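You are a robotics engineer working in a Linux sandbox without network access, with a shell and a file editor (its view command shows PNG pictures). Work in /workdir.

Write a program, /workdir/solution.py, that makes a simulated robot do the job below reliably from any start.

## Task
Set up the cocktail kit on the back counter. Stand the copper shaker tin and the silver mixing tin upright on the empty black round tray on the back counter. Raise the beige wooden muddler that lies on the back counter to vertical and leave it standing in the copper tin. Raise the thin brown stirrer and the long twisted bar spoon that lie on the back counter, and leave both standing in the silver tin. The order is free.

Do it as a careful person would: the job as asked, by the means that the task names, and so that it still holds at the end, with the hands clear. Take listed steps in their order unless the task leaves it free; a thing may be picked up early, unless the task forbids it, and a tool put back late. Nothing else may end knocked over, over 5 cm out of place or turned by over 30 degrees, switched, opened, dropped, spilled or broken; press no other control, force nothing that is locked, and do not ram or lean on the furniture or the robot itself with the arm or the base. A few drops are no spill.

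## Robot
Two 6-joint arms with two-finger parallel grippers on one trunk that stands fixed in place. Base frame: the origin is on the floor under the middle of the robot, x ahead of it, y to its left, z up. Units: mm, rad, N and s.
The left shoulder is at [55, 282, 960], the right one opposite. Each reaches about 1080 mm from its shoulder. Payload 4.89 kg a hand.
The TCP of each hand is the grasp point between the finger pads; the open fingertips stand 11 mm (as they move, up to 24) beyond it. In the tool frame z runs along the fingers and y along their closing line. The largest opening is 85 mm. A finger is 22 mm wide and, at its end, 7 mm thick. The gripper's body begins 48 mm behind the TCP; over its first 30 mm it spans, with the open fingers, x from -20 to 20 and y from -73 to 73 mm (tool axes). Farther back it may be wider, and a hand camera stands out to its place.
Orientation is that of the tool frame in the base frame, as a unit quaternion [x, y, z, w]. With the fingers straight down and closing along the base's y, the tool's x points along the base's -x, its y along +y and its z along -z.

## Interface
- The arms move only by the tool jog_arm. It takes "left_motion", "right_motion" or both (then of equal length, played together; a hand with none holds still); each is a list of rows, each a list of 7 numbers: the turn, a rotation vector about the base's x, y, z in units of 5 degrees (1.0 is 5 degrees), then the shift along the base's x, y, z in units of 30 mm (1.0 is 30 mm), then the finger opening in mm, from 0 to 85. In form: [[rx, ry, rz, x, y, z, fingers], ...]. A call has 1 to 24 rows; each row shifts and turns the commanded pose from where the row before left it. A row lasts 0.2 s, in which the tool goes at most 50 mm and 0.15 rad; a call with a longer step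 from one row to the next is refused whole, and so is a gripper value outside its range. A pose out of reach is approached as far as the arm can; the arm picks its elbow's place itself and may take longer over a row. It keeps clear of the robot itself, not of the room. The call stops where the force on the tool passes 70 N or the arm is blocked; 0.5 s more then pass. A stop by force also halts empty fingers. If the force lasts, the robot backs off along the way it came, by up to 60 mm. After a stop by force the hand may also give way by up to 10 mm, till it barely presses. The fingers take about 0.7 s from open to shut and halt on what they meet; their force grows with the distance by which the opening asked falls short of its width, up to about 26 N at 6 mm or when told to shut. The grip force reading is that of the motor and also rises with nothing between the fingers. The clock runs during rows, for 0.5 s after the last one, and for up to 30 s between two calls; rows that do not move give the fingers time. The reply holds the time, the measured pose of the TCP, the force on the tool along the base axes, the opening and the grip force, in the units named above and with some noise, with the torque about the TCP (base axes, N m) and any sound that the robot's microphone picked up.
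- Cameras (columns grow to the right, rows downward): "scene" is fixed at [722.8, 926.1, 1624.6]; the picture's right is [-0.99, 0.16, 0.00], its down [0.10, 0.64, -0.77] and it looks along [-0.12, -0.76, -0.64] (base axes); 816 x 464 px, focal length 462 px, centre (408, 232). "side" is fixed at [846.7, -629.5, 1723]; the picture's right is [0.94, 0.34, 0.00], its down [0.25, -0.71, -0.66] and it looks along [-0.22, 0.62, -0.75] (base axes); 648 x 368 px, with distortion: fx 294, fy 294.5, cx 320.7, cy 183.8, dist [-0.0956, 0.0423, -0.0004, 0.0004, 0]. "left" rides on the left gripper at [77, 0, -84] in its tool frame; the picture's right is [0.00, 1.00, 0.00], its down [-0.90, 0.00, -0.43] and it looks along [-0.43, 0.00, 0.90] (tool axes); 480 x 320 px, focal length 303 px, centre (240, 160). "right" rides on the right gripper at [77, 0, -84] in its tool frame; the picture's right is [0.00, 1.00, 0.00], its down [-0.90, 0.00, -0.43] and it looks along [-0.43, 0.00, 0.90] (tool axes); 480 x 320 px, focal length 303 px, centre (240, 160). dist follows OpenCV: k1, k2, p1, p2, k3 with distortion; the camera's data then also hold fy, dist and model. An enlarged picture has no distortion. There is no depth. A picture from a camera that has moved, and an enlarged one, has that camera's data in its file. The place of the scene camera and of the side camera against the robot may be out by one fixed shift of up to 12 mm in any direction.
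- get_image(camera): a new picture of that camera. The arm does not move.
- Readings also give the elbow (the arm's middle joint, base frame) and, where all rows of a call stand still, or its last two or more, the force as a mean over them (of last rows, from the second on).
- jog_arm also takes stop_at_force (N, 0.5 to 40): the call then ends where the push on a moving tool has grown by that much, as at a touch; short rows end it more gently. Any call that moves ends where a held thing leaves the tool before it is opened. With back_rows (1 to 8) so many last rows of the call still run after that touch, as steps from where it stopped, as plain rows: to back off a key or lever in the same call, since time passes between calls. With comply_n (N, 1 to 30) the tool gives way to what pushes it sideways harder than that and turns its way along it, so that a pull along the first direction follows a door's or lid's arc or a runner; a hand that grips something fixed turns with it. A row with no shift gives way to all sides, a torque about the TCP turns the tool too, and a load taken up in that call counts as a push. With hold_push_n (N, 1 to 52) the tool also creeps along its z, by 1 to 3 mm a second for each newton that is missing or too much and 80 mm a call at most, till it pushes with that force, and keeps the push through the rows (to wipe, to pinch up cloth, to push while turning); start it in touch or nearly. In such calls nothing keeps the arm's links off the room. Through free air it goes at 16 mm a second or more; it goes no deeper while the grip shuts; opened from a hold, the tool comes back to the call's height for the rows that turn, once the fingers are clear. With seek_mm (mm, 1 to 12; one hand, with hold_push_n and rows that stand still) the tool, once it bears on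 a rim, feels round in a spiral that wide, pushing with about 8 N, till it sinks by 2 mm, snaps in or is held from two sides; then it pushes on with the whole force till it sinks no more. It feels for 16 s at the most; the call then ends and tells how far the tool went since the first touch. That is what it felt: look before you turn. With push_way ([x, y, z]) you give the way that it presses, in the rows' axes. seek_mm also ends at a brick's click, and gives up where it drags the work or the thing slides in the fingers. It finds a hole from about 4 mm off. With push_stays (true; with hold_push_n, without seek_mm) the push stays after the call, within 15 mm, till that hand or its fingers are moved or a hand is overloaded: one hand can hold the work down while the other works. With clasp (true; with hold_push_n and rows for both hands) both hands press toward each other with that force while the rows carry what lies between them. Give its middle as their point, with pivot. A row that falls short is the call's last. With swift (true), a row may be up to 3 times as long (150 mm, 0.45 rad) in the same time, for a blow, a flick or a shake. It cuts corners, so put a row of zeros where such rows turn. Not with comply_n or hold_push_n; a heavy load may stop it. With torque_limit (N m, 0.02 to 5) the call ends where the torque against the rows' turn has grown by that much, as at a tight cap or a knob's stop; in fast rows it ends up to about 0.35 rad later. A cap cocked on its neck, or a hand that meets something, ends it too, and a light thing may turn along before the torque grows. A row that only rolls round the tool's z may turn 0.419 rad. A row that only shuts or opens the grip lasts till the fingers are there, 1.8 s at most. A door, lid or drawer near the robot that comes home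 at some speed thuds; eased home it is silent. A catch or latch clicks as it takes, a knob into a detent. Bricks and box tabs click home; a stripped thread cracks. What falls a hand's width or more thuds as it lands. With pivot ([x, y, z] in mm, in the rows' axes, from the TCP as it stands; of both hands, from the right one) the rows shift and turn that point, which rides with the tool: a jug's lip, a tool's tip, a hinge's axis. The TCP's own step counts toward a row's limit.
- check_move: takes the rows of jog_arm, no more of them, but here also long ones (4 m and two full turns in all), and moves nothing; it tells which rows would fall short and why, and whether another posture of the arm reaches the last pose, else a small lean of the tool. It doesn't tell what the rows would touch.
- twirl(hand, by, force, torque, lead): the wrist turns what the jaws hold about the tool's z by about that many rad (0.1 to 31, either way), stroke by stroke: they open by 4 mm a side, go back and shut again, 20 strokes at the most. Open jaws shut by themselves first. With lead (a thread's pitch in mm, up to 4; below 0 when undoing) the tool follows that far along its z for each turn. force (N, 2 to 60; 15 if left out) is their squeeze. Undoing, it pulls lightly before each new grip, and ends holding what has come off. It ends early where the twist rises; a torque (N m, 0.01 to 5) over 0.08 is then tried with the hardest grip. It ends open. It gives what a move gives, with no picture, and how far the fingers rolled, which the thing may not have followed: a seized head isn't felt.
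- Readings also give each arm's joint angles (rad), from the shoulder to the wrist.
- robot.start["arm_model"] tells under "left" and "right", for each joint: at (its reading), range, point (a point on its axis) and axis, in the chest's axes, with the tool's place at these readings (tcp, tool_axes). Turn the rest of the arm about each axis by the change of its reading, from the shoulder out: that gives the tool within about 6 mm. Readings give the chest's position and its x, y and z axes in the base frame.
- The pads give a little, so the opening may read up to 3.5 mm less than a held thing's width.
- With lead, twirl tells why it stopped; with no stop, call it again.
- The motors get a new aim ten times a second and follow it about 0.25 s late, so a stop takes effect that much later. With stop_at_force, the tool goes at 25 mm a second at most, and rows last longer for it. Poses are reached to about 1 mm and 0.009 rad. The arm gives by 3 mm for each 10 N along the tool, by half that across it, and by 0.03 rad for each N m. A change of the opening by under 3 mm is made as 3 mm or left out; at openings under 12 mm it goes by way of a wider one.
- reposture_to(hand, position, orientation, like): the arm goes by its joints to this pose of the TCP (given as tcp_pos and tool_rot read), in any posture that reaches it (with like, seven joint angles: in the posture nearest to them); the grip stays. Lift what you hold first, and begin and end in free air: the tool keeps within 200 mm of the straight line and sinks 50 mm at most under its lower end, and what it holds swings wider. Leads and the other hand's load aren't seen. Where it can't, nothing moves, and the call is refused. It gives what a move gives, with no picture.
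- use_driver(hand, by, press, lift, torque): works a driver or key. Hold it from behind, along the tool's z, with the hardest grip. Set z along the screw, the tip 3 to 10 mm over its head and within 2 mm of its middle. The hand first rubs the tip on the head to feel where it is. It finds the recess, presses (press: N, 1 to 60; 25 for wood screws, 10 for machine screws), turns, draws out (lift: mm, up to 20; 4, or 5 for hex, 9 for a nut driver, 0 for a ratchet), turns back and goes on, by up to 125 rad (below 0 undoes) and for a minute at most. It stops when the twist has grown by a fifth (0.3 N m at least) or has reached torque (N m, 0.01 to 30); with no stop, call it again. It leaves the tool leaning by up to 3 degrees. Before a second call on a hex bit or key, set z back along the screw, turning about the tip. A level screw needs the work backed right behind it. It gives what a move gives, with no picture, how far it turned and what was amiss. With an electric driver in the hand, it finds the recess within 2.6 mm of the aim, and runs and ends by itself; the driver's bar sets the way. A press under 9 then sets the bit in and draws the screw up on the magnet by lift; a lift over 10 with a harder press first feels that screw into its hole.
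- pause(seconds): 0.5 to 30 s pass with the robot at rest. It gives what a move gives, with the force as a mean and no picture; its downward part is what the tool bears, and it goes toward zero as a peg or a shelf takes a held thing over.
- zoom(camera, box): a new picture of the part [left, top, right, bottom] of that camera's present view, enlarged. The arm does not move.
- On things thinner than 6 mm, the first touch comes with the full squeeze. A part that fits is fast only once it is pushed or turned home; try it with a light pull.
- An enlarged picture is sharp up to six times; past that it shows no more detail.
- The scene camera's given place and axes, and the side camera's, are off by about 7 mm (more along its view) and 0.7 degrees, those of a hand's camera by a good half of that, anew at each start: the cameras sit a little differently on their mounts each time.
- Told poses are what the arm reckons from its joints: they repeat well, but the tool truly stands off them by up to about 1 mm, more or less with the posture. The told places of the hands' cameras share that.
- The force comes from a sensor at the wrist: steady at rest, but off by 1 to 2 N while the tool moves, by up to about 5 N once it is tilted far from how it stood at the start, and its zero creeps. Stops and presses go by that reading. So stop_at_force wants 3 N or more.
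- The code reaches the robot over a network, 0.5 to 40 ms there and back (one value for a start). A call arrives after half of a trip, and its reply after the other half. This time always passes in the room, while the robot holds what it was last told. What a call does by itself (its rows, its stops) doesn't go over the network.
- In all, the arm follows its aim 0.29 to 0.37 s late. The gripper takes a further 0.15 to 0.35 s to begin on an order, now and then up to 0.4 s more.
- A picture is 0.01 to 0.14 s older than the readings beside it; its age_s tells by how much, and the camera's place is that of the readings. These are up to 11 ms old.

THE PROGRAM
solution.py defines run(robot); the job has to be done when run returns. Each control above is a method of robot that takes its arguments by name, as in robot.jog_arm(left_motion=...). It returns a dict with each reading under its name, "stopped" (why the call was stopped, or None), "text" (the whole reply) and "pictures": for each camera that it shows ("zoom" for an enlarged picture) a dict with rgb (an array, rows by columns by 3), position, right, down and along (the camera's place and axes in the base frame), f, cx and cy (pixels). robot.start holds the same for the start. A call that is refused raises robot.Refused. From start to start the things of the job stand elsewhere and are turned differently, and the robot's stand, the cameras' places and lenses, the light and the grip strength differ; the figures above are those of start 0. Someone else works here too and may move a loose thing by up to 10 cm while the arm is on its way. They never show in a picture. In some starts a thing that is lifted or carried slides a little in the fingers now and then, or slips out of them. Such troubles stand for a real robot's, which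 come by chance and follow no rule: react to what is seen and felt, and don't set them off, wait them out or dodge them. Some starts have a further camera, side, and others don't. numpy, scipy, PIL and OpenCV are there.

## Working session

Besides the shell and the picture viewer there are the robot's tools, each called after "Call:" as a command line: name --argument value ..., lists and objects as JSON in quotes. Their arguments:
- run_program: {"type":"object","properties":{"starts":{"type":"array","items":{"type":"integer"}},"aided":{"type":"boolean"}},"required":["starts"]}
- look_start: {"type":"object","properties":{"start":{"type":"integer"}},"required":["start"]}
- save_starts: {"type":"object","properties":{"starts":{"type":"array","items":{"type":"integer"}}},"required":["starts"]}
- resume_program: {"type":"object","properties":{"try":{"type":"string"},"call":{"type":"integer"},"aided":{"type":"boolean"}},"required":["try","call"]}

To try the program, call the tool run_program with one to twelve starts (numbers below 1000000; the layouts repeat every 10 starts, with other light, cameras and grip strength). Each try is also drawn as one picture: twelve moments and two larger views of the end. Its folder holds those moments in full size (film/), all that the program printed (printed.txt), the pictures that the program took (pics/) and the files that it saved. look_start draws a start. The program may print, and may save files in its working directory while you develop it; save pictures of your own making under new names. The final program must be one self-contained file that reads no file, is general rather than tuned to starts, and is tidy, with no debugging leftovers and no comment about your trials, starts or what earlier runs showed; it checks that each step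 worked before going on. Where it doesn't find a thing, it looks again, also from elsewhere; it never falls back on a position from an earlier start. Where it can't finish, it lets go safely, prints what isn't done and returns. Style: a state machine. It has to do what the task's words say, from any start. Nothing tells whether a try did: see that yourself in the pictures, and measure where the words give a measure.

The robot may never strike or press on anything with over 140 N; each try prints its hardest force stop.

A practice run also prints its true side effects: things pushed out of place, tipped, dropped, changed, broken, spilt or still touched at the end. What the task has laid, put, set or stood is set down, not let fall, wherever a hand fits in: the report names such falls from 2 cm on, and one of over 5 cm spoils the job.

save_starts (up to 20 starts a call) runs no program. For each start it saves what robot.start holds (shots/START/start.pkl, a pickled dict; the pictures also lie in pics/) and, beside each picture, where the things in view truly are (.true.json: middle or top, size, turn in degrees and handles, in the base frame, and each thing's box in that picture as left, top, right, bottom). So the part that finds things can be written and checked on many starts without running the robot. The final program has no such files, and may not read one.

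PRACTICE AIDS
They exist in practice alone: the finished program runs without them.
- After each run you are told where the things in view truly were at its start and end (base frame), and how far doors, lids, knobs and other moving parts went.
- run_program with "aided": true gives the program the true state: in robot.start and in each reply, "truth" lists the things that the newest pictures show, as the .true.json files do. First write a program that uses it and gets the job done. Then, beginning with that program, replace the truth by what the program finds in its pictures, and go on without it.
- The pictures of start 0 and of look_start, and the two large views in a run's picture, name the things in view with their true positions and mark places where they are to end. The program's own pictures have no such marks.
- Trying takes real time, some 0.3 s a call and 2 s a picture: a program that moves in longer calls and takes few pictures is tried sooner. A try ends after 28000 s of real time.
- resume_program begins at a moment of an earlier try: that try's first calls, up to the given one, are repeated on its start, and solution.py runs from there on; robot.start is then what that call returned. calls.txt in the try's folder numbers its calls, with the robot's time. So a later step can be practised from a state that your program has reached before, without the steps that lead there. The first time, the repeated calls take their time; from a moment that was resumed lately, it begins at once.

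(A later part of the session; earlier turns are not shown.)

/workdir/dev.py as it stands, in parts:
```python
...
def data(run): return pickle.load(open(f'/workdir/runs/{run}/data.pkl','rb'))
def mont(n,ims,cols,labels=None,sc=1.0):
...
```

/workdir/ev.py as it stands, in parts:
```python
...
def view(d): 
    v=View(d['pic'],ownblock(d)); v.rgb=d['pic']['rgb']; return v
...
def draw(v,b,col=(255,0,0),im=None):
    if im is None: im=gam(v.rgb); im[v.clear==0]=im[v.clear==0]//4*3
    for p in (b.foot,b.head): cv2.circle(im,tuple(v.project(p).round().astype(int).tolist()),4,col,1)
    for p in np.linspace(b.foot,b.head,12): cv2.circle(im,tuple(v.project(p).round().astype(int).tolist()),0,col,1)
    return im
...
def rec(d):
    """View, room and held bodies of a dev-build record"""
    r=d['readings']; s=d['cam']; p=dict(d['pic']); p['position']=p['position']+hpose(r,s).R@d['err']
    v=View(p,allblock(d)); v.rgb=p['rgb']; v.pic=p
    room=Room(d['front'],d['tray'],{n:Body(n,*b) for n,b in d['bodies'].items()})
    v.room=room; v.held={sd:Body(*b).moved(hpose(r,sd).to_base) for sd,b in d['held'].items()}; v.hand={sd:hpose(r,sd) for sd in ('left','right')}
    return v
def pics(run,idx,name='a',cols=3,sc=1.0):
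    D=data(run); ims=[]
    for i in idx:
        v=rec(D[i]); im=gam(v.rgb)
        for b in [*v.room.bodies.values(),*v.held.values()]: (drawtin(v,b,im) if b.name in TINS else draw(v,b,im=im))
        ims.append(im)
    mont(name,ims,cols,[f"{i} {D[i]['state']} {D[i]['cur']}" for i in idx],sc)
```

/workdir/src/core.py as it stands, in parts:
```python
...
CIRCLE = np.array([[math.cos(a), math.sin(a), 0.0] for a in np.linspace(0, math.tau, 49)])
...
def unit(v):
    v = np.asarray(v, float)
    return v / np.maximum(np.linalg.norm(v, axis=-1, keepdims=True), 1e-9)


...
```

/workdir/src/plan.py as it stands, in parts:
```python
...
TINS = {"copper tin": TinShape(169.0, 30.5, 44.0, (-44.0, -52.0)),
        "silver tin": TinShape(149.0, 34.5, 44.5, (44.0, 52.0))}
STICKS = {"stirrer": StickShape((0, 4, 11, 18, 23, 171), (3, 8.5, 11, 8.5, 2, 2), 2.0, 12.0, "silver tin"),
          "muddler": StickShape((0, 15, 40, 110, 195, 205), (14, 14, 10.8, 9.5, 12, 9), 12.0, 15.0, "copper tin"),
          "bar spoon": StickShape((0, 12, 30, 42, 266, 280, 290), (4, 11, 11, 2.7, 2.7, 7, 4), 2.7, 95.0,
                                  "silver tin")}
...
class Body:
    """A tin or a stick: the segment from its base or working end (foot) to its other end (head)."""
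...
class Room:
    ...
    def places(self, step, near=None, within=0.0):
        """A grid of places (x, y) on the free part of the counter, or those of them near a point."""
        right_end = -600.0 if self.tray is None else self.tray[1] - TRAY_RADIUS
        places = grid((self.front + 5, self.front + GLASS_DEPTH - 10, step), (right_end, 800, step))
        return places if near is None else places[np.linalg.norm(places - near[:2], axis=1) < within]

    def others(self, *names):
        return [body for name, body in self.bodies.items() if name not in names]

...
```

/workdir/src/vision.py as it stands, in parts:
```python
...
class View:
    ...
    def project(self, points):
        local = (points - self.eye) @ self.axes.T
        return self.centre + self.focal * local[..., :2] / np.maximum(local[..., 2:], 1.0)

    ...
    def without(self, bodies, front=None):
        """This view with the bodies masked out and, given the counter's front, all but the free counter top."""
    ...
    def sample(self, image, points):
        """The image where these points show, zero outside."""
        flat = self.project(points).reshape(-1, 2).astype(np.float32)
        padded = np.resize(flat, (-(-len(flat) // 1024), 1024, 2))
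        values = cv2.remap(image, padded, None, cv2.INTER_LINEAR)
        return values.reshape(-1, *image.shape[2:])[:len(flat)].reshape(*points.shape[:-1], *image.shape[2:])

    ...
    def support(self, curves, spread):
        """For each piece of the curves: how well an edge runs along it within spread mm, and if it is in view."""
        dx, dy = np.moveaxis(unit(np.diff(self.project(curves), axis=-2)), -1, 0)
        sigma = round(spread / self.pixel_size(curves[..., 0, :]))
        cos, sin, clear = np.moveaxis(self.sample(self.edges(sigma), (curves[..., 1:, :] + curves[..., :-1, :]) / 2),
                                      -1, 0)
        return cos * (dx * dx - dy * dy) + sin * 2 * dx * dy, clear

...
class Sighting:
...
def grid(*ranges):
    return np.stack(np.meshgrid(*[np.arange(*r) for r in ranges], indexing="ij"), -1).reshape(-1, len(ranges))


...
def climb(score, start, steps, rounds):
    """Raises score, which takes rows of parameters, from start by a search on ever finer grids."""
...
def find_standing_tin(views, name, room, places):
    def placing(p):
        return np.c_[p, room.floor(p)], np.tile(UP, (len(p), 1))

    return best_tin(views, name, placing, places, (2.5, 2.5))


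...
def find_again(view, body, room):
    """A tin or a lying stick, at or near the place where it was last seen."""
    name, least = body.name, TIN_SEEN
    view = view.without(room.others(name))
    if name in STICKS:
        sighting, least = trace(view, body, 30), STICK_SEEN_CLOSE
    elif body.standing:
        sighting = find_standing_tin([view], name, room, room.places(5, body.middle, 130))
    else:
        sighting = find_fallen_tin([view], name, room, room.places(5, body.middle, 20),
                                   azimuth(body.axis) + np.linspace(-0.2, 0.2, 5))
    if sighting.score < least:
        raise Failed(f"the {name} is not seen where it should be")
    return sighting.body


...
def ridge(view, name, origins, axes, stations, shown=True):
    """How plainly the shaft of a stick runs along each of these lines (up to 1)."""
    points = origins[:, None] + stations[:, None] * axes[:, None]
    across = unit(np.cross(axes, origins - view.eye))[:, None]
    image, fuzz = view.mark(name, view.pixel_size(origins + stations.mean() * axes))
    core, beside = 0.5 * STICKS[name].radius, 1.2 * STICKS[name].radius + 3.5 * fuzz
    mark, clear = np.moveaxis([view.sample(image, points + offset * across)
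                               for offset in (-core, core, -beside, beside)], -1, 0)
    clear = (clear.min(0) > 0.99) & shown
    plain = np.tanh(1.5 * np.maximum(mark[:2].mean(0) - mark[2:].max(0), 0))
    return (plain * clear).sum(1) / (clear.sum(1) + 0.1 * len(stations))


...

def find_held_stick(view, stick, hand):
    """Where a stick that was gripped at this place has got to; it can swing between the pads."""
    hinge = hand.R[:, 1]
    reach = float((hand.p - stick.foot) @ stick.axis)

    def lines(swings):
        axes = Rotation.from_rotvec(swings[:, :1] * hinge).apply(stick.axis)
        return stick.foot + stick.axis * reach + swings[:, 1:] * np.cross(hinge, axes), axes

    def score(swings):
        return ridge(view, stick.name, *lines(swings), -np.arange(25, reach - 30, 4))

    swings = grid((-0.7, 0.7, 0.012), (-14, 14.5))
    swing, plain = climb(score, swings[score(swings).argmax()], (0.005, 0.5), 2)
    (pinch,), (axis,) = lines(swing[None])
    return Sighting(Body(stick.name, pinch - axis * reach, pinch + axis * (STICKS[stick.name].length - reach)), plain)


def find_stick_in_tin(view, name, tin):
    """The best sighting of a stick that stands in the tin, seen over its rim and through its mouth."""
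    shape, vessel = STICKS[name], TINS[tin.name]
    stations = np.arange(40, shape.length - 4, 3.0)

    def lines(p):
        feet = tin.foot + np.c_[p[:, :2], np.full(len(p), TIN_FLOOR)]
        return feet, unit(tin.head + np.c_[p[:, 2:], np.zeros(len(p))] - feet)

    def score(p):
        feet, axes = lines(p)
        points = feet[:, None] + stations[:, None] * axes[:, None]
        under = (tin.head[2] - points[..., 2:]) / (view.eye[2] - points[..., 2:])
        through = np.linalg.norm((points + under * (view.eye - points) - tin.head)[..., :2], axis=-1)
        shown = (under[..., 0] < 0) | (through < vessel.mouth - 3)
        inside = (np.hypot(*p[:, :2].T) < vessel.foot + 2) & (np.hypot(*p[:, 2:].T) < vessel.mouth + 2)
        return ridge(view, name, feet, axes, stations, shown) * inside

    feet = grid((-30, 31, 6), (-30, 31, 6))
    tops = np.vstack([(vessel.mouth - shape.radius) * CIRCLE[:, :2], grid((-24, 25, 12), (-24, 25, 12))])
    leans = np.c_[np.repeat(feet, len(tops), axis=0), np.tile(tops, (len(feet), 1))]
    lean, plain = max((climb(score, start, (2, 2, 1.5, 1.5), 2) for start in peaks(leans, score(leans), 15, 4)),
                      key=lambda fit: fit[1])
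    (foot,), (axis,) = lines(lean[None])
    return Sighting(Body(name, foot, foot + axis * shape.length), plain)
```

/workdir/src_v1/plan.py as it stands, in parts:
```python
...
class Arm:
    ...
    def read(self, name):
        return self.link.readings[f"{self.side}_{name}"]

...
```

```bash
cd /workdir; grep -B2 "left the tool" runs/009_start19/log.txt | cut -c1-140
cat > t8.py <<'E'
from ev import *
import glob
# held sticks: compare ridge and edge scores
def edge(view,name,origins,axes,stations):
    shape=STICKS[name]
    pts=origins[:,None]+stations[:,None]*axes[:,None]
    across=unit(np.cross(axes,origins-view.eye))[:,None]
    return pts,across
for run in sorted(glob.glob('runs/008_*')):
    D=data(run[5:]); out=[]
    for i,d in enumerate(D):
        if d['state']=='CARRY' and d['cur'] in STICKS and 'left' in d['held']:
            v=rec(d); st=v.held['left']; hand=v.hand['left']; shape=STICKS[st.name]
            hinge=hand.R[:,1]; reach=float((hand.p-st.foot)@st.axis)
            sw=grid((-0.7,0.7,0.012),(-14,14.5))
            axes=Rotation.from_rotvec(sw[:,:1]*hinge).apply(st.axis); org=st.foot+st.axis*reach+sw[:,1:]*np.cross(hinge,axes)
            s=np.arange(25,reach-30 if shape.thin else reach,4)
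            r=ridge(v,st.name,org,axes,-s)
            pts,ac=edge(v,st.name,org,axes,-s); w=np.interp(reach-s,shape.stations,shape.widths)[None,:,None]
            sup=[v.support(pts+k*w*ac,0) for k in (-1,1)]
            e=sum(a.sum(1) for a,c in sup)/(sum(c.sum(1) for a,c in sup)+0.5*len(s))
            def rep(x):
                k=x.argmax(); far=np.abs(sw[:,0]-sw[k,0])>0.15
                return '%.2f@%.2f,%d(%.2f)'%(x[k],sw[k,0],sw[k,1],x[far].max())
            print(run[-2:],i,st.name[:3],'ridge',rep(r),'edge',rep(e),'sum',rep((r+e)/2))
E
python3 t8.py
```

```text
  355.3 l 5  [661.4, 476.1, 964.1] F [-0.5, -0.6, -1.0] gap 4.1   
  359.0 l 15  [661.4, 476.1, 963.9] F [-0.4, -0.7, -0.9] gap 4.1   
  360.2 l 4 feel [661.5, 476.2, 945.1] F [-0.2, -0.3, -0.1] gap 0.0 stopped in row 3 (left hand): the held thing left the tool; the commande
--
  407.8 l 3  [658.3, 427.6, 924.0] F [-0.5, -0.6, 0.2] gap 6.8   
  409.5 l 3  [658.3, 427.6, 924.0] F [-0.8, -0.5, 0.0] gap 4.1   
  411.3 l 5  [658.2, 427.7, 963.3] F [0.0, -0.5, -0.6] gap 0.0 stopped in row 5 (left hand): the held thing left the tool; the commanded pos
--
  457.8 l 3  [661.9, 449.1, 925.6] F [0.2, 0.3, 2.8] gap 4.8   
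  459.5 l 3  [661.9, 449.1, 925.5] F [-0.4, 0.2, -0.1] gap 4.1   
  460.9 l 5  [661.8, 449.1, 965.6] F [-0.6, 0.2, -0.5] gap 0.0 stopped in row 5 (left hand): the held thing left the tool; the commanded pos
11 18 sti ridge 0.83@0.01,-1(0.30) edge 0.64@-0.00,-1(0.41) sum 0.73@-0.00,-1(0.33)
11 22 mud ridge 0.74@0.02,-1(0.40) edge 0.56@0.03,1(0.29) sum 0.64@0.02,0(0.34)
11 26 bar ridge 0.89@0.02,-1(0.40) edge 0.46@0.02,-1(0.27) sum 0.67@0.02,-1(0.29)
12 18 sti ridge 0.77@-0.00,-3(0.29) edge 0.58@-0.00,-3(0.37) sum 0.67@-0.00,-3(0.32)
12 22 mud ridge 0.85@0.01,-4(0.40) edge 0.57@0.01,-3(0.26) sum 0.71@0.01,-3(0.32)
12 26 bar ridge 0.86@0.01,-4(0.38) edge 0.29@0.01,-4(0.26) sum 0.58@0.01,-4(0.23)
12 27 bar ridge 0.85@-0.00,-1(0.40) edge 0.31@-0.02,-2(0.25) sum 0.58@-0.00,-1(0.25)
13 18 sti ridge 0.82@-0.00,-2(0.31) edge 0.58@-0.02,-2(0.37) sum 0.70@-0.00,-2(0.32)
13 22 mud ridge 0.79@0.01,-4(0.39) edge 0.52@0.01,-3(0.28) sum 0.65@0.01,-3(0.32)
13 26 bar ridge 0.90@-0.00,-4(0.41) edge 0.40@0.01,-3(0.29) sum 0.65@-0.00,-4(0.31)
14 18 sti ridge 0.90@-0.02,0(0.33) edge 0.60@-0.00,1(0.43) sum 0.75@-0.00,1(0.33)
14 22 mud ridge 0.85@-0.04,-2(0.43) edge 0.55@-0.03,1(0.28) sum 0.70@-0.03,1(0.33)
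14 50 bar ridge 0.88@0.01,0(0.39) edge 0.44@-0.00,-2(0.28) sum 0.66@0.01,-1(0.28)
15 18 sti ridge 0.85@-0.00,-4(0.31) edge 0.64@-0.00,-3(0.44) sum 0.74@-0.00,-4(0.34)
15 22 mud ridge 0.77@0.03,-3(0.40) edge 0.49@0.03,-2(0.26) sum 0.62@0.03,-2(0.26)
15 26 bar ridge 0.90@0.01,-5(0.40) edge 0.42@0.01,-5(0.35) sum 0.66@0.01,-5(0.30)
16 24 sti ridge 0.91@-0.00,2(0.37) edge 0.69@0.01,3(0.44) sum 0.80@0.01,3(0.39)
16 28 mud ridge 0.49@0.02,2(0.40) edge 0.48@0.01,2(0.23) sum 0.47@0.01,2(0.24)
17 24 sti ridge 0.86@-0.06,2(0.34) edge 0.53@-0.06,3(0.39) sum 0.69@-0.08,2(0.32)
17 25 sti ridge 0.84@-0.00,0(0.30) edge 0.56@0.02,1(0.37) sum 0.70@0.02,1(0.33)
17 39 mud ridge 0.85@-0.02,4(0.43) edge 0.54@-0.04,3(0.28) sum 0.69@-0.04,3(0.32)
17 43 bar ridge 0.88@-0.00,1(0.41) edge 0.30@-0.00,1(0.24) sum 0.59@-0.00,1(0.26)
18 18 sti ridge 0.68@0.02,3(0.33) edge 0.53@-0.02,2(0.37) sum 0.59@-0.00,2(0.28)
18 22 mud ridge 0.64@0.03,3(0.35) edge 0.54@0.02,2(0.28) sum 0.59@0.02,2(0.28)
18 32 bar ridge 0.75@0.01,1(0.36) edge 0.42@0.01,1(0.25) sum 0.59@0.01,1(0.29)
19 18 sti ridge 0.89@-0.04,4(0.37) edge 0.63@-0.05,4(0.44) sum 0.75@-0.05,4(0.36)
19 22 mud ridge 0.82@-0.09,4(0.39) edge 0.61@-0.10,4(0.36) sum 0.71@-0.10,4(0.35)
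19 23 mud ridge 0.84@-0.03,-1(0.48) edge 0.60@-0.02,0(0.35) sum 0.72@-0.02,0(0.36)
19 33 bar ridge 0.86@-0.04,2(0.46) edge 0.41@-0.04,2(0.29) sum 0.63@-0.04,2(0.33)
19 34 bar ridge 0.89@-0.02,-1(0.39) edge 0.41@-0.00,0(0.28) sum 0.65@-0.00,0(0.31)
20 19 sti ridge 0.86@0.01,0(0.30) edge 0.57@0.03,1(0.37) sum 0.71@0.02,1(0.34)
20 23 mud ridge 0.84@0.01,-2(0.42) edge 0.55@0.01,0(0.29) sum 0.69@0.01,-1(0.35)
20 27 bar ridge 0.89@0.01,-1(0.45) edge 0.21@0.01,-2(0.18) sum 0.55@0.01,-1(0.25)
```

```bash
cd /workdir; python3 - <<'E'
v=open('/workdir/src/vision.py').read()
a=v.index('def find_held_stick')
v=v[:a]+'''def find_held_stick(view, stick, hand):
    """Where a stick that was gripped at this place has got to; it can swing between the pads."""
    shape, hinge = STICKS[stick.name], hand.R[:, 1]
    reach = float((hand.p - stick.foot) @ stick.axis)
    stations = -np.arange(25, reach - 15, 4)
    widths = np.interp(reach + stations, shape.stations, shape.widths)[:, None]

    def lines(swings):
        axes = Rotation.from_rotvec(swings[:, :1] * hinge).apply(stick.axis)
        return stick.foot + stick.axis * reach + swings[:, 1:] * np.cross(hinge, axes), axes

    def score(swings):
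        pinches, axes = lines(swings)
        shaft = pinches[:, None] + stations[:, None] * axes[:, None]
        across = unit(np.cross(axes, pinches - view.eye))[:, None]
        support, clear = np.sum([view.support(shaft + way * widths * across, 0) for way in (-1, 1)], axis=(0, -1))
        return ((ridge(view, stick.name, pinches, axes, stations) + support / (clear + len(stations) / 2)) / 2
                - 0.15 * np.abs(swings[:, 0]))

    swings = grid((-0.9, 0.9, 0.012), (-14, 14.5))
    swing, plain = climb(score, swings[score(swings).argmax()], (0.005, 0.5), 2)
    (pinch,), (axis,) = lines(swing[None])
    return Sighting(Body(stick.name, pinch - axis * reach, pinch + axis * (shape.length - reach)), plain)


'''+v[v.index('def find_stick_in_tin'):]
v=v.replace("view = view.without(room.others(name))\n","view = view.without(room.others(name), room.front if name in STICKS and STICKS[name].thin else None)\n")
open('/workdir/src/vision.py','w').write(v)
E
cat > t9.py <<'E'
from ev import *
import glob,re
def cases(runs):
    for run in runs:
        D=data(run); inside=set()
        for i,d in enumerate(D):
            if d['state']=='CHECK' and d['cur'] in STICKS and d['bodies'][d['cur']][1][2]>1000: inside.add(d['cur'])
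            if d['tray'] is None or d['state'] not in('CHECK','SURVEY','CARRY') or (d['state']!='SURVEY' and d['cur'] in TINS): continue
            if run.endswith('008_start16') and i>28: continue
            v=None
            for n in STICKS:
                t=STICKS[n].tin
                if t not in d['bodies'] or abs(d['bodies'][t][0][2]-905)>1 or (d['state']!='SURVEY' and (STICKS[d['cur']].tin!=t or d['state']=='CARRY')): continue
                v=v or rec(d); tin=v.room.bodies[t]
                if np.linalg.norm(v.eye[:2]-tin.head[:2])>420: continue
                yield run,i,d,v,n,tin,n in inside
if __name__=='__main__':
    R={}; ims=[];lab=[]
    for run,i,d,v,n,tin,true in cases([r[5:] for r in sorted(glob.glob(sys.argv[1]))]):
        r=find_stick_in_tin(v,n,tin)
        k='watch' if d['state']=='CHECK' else 'home' if v.eye[1]<-200 else 'mid'
        R.setdefault((n,k,true),[]).append(round(r.score,2))
        if (true and r.score<0.45 and k!='mid') or (not true and r.score>0.35):
            im=draw(v,r.body); c=v.project(tin.head).astype(int); x,y=np.clip(c[0]-80,0,320),np.clip(c[1]-70,0,160)
            ims.append(cv2.resize(im[y:y+160,x:x+160],None,fx=1.5,fy=1.5)); lab.append(f"{run[-2:]} {i} {n[:3]} {true} {r.score:.2f}")
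    for k in sorted(R): print(k,sorted(R[k]))
    if ims: mont('a',ims[:35],7,lab)
E
python3 t9.py 'runs/008_*'
```

```text
('bar spoon', 'home', False) [0.39, 0.41, 0.49, 0.52, 0.61, 0.64, 0.66]
('bar spoon', 'home', True) [0.77, 0.79, 0.84, 0.85, 0.86, 0.86, 0.87, 0.87, 0.88]
('bar spoon', 'mid', False) [0.2, 0.3, 0.32, 0.34, 0.35, 0.36, 0.37]
('bar spoon', 'mid', True) [0.27, 0.3, 0.37, 0.37, 0.43, 0.47, 0.59, 0.68, 0.79, 0.82]
('bar spoon', 'watch', False) [0.4, 0.56, 0.58, 0.61, 0.61, 0.64, 0.66, 0.66, 0.7, 0.79]
('bar spoon', 'watch', True) [0.83, 0.84, 0.86, 0.86, 0.87, 0.87, 0.87, 0.87, 0.88]
('muddler', 'home', False) [0.19, 0.42]
('muddler', 'home', True) [0.69, 0.71, 0.72, 0.72, 0.72, 0.73, 0.74, 0.78, 0.8, 0.8, 0.81, 0.82, 0.82, 0.86, 0.86]
('muddler', 'mid', False) [0.0, 0.0]
('muddler', 'mid', True) [0.0, 0.0, 0.0, 0.0, 0.0, 0.0, 0.0, 0.0, 0.0, 0.0, 0.0, 0.54, 0.65, 0.71]
('muddler', 'watch', False) [0.0]
('muddler', 'watch', True) [0.62, 0.63, 0.68, 0.73, 0.75, 0.77, 0.77, 0.8, 0.82]
('stirrer', 'home', True) [0.51, 0.55, 0.57, 0.65, 0.72, 0.73, 0.76, 0.78, 0.8, 0.82, 0.83, 0.83, 0.83, 0.84, 0.84, 0.86]
('stirrer', 'mid', True) [0.3, 0.37, 0.39, 0.44, 0.48, 0.48, 0.51, 0.51, 0.56, 0.58, 0.58, 0.61, 0.63, 0.69, 0.71, 0.76, 0.77]
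('stirrer', 'watch', True) [0.62, 0.66, 0.66, 0.71, 0.74, 0.75, 0.77, 0.78, 0.79, 0.79, 0.79, 0.81, 0.81, 0.82, 0.82, 0.82, 0.82, 0.83, 0.84]
```

View /workdir/v/a.png

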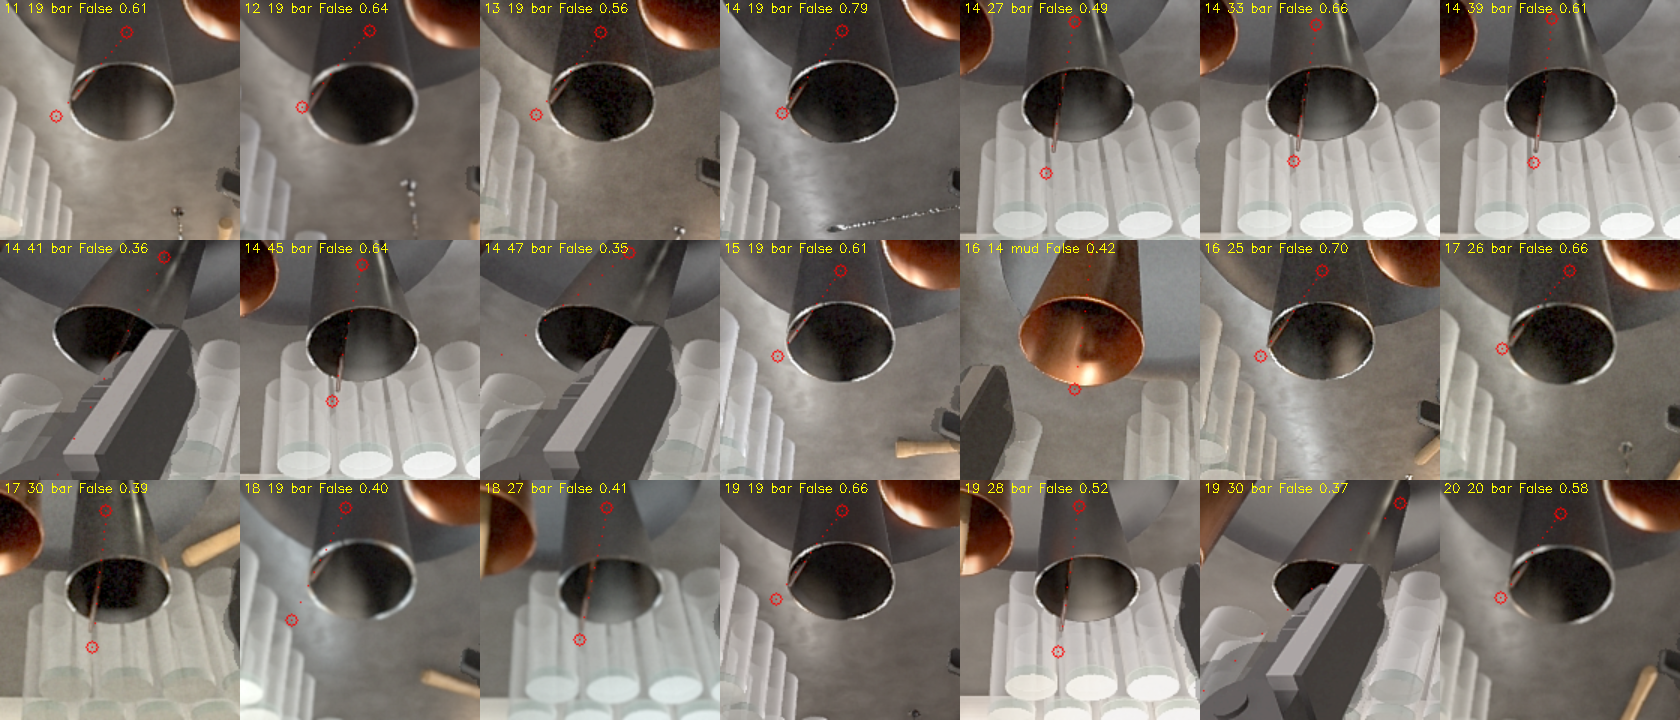

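```bash
cd /workdir; python3 - <<'E'
v=open('/workdir/src/vision.py').read()
v=v.replace('''    across = unit(np.cross(axes, origins - view.eye))[:, None]
    image, fuzz''','''    across = np.cross(axes, unit(origins + stations.mean() * axes - view.eye))
    broadside, across = np.linalg.norm(across, axis=1), unit(across)[:, None]
    image, fuzz''')
v=v.replace('''    return (plain * clear).sum(1) / (clear.sum(1) + 0.1 * len(stations))''','''    return (plain * clear).sum(1) / (clear.sum(1) + 0.1 * len(stations) / (broadside ** 2 + 1e-6))''')
v=v.replace("stations = np.arange(40, shape.length - 4, 3.0)","stations = np.arange(shape.length - 135, shape.length - 4, 3.0)")
v=v.replace("(through < vessel.mouth - 3)","(through < vessel.mouth - 5)")
open('/workdir/src/vision.py','w').write(v)
E
python3 t9.py 'runs/008_*'
cat > t10.py <<'E'
from ev import *
import glob
# colour of true tins in every view, and unmasked standing search over survey sets
def warm(views,tin,lo=0):
    points = np.linspace(tin.foot+lo*tin.axis, tin.head, 12)[:, None] + 15 * CIRCLE[::8]
    w, c = np.sum([view.sample(np.dstack([view.warmth * view.clear, view.clear]), points) for view in views], axis=(0, 1, 2))
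    return w/(c+1)
R={}
for run in sorted(glob.glob('runs/008_*')):
    D=data(run[5:])
    for i,d in enumerate(D):
        if run.endswith('16') and i>28: break
        if d['state'] in('APPROACH','CHECK','CARRY') and d['cur']:
            n=d['cur'] if d['cur'] in TINS else STICKS[d['cur']].tin
            if d['cur'] in STICKS and d['cam']=='left': continue
            v=rec(d); b=v.room.bodies.get(n) or v.held.get('right')
            R.setdefault((n,d['state'],d['cur'] in TINS),[]).append(round(float(warm([v],b)),2))
        if d['state']=='SURVEY' and D[i-1]['state']!='SURVEY' and d['tray'] is not None:
            V=[rec(x) for x in D[i:i+4]]
            for n in TINS:
                if n in V[0].room.bodies: R.setdefault((n,'survey',0),[]).append(round(float(warm(V,V[0].room.bodies[n])),2))
for k in sorted(R): print(k,min(R[k]),np.median(R[k]),max(R[k]))
D=data('008_start16'); V=[rec(x) for x in D[29:33]]; room=V[0].room
for n in TINS:
    r=find_standing_tin(V,n,room,room.places(6)); print(n,r.score,r.body,warm(V,r.body))
E
python3 t10.py
```

```text
('bar spoon', 'home', False) [0.34, 0.36, 0.38, 0.46, 0.46, 0.49, 0.5]
('bar spoon', 'home', True) [0.69, 0.83, 0.84, 0.85, 0.87, 0.87, 0.87, 0.88, 0.88]
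('bar spoon', 'mid', False) [0.28, 0.31, 0.32, 0.33, 0.35, 0.36, 0.43]
('bar spoon', 'mid', True) [0.29, 0.3, 0.35, 0.41, 0.42, 0.47, 0.48, 0.53, 0.7, 0.78]
('bar spoon', 'watch', False) [0.29, 0.3, 0.34, 0.37, 0.39, 0.4, 0.4, 0.4, 0.46, 0.55]
('bar spoon', 'watch', True) [0.86, 0.87, 0.87, 0.87, 0.88, 0.88, 0.88, 0.88, 0.88]
('muddler', 'home', False) [0.18, 0.39]
('muddler', 'home', True) [0.66, 0.66, 0.66, 0.68, 0.69, 0.69, 0.69, 0.69, 0.7, 0.71, 0.74, 0.74, 0.79, 0.81, 0.81]
('muddler', 'mid', False) [0.0, 0.0]
('muddler', 'mid', True) [0.0, 0.0, 0.0, 0.0, 0.0, 0.0, 0.0, 0.0, 0.0, 0.0, 0.0, 0.53, 0.66, 0.7]
('muddler', 'watch', False) [0.0]
('muddler', 'watch', True) [0.56, 0.61, 0.61, 0.62, 0.63, 0.64, 0.64, 0.71, 0.72]
('stirrer', 'home', True) [0.44, 0.51, 0.54, 0.59, 0.62, 0.65, 0.68, 0.69, 0.71, 0.75, 0.76, 0.76, 0.78, 0.79, 0.79, 0.8]
('stirrer', 'mid', True) [0.22, 0.25, 0.31, 0.33, 0.38, 0.39, 0.39, 0.43, 0.43, 0.5, 0.56, 0.57, 0.6, 0.62, 0.65, 0.66, 0.7]
('stirrer', 'watch', True) [0.38, 0.49, 0.5, 0.54, 0.55, 0.55, 0.55, 0.57, 0.58, 0.58, 0.59, 0.59, 0.61, 0.63, 0.63, 0.64, 0.65, 0.69, 0.75]
('copper tin', 'APPROACH', True) 0.04 1.045 1.35
('copper tin', 'CARRY', False) 0.67 0.77 0.91
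('copper tin', 'CARRY', True) 0.86 0.91 1.08
('copper tin', 'CHECK', False) 0.8 0.85 0.87
('copper tin', 'CHECK', True) 0.56 0.71 0.82
('copper tin', 'survey', 0) 0.16 0.78 0.93
('silver tin', 'APPROACH', True) 0.02 0.11 0.16
('silver tin', 'CARRY', False) -0.01 0.05 0.08
('silver tin', 'CARRY', True) 0.02 0.09 0.15
('silver tin', 'CHECK', False) 0.01 0.05 0.1
('silver tin', 'CHECK', True) 0.06 0.1 0.15
('silver tin', 'survey', 0) 0.04 0.07 0.42
copper tin 0.18388973067925846 Body(name='copper tin', foot=array([ 729.6875, -221.1875,  905.    ]), head=array([ 729.6875, -221.1875, 1074.    ])) 0.653421
silver tin 0.17239750366216985 Body(name='silver tin', foot=array([ 561.0625, -410.625 ,  900.    ]), head=array([ 561.0625, -410.625 , 1049.    ])) 0.08000091
```

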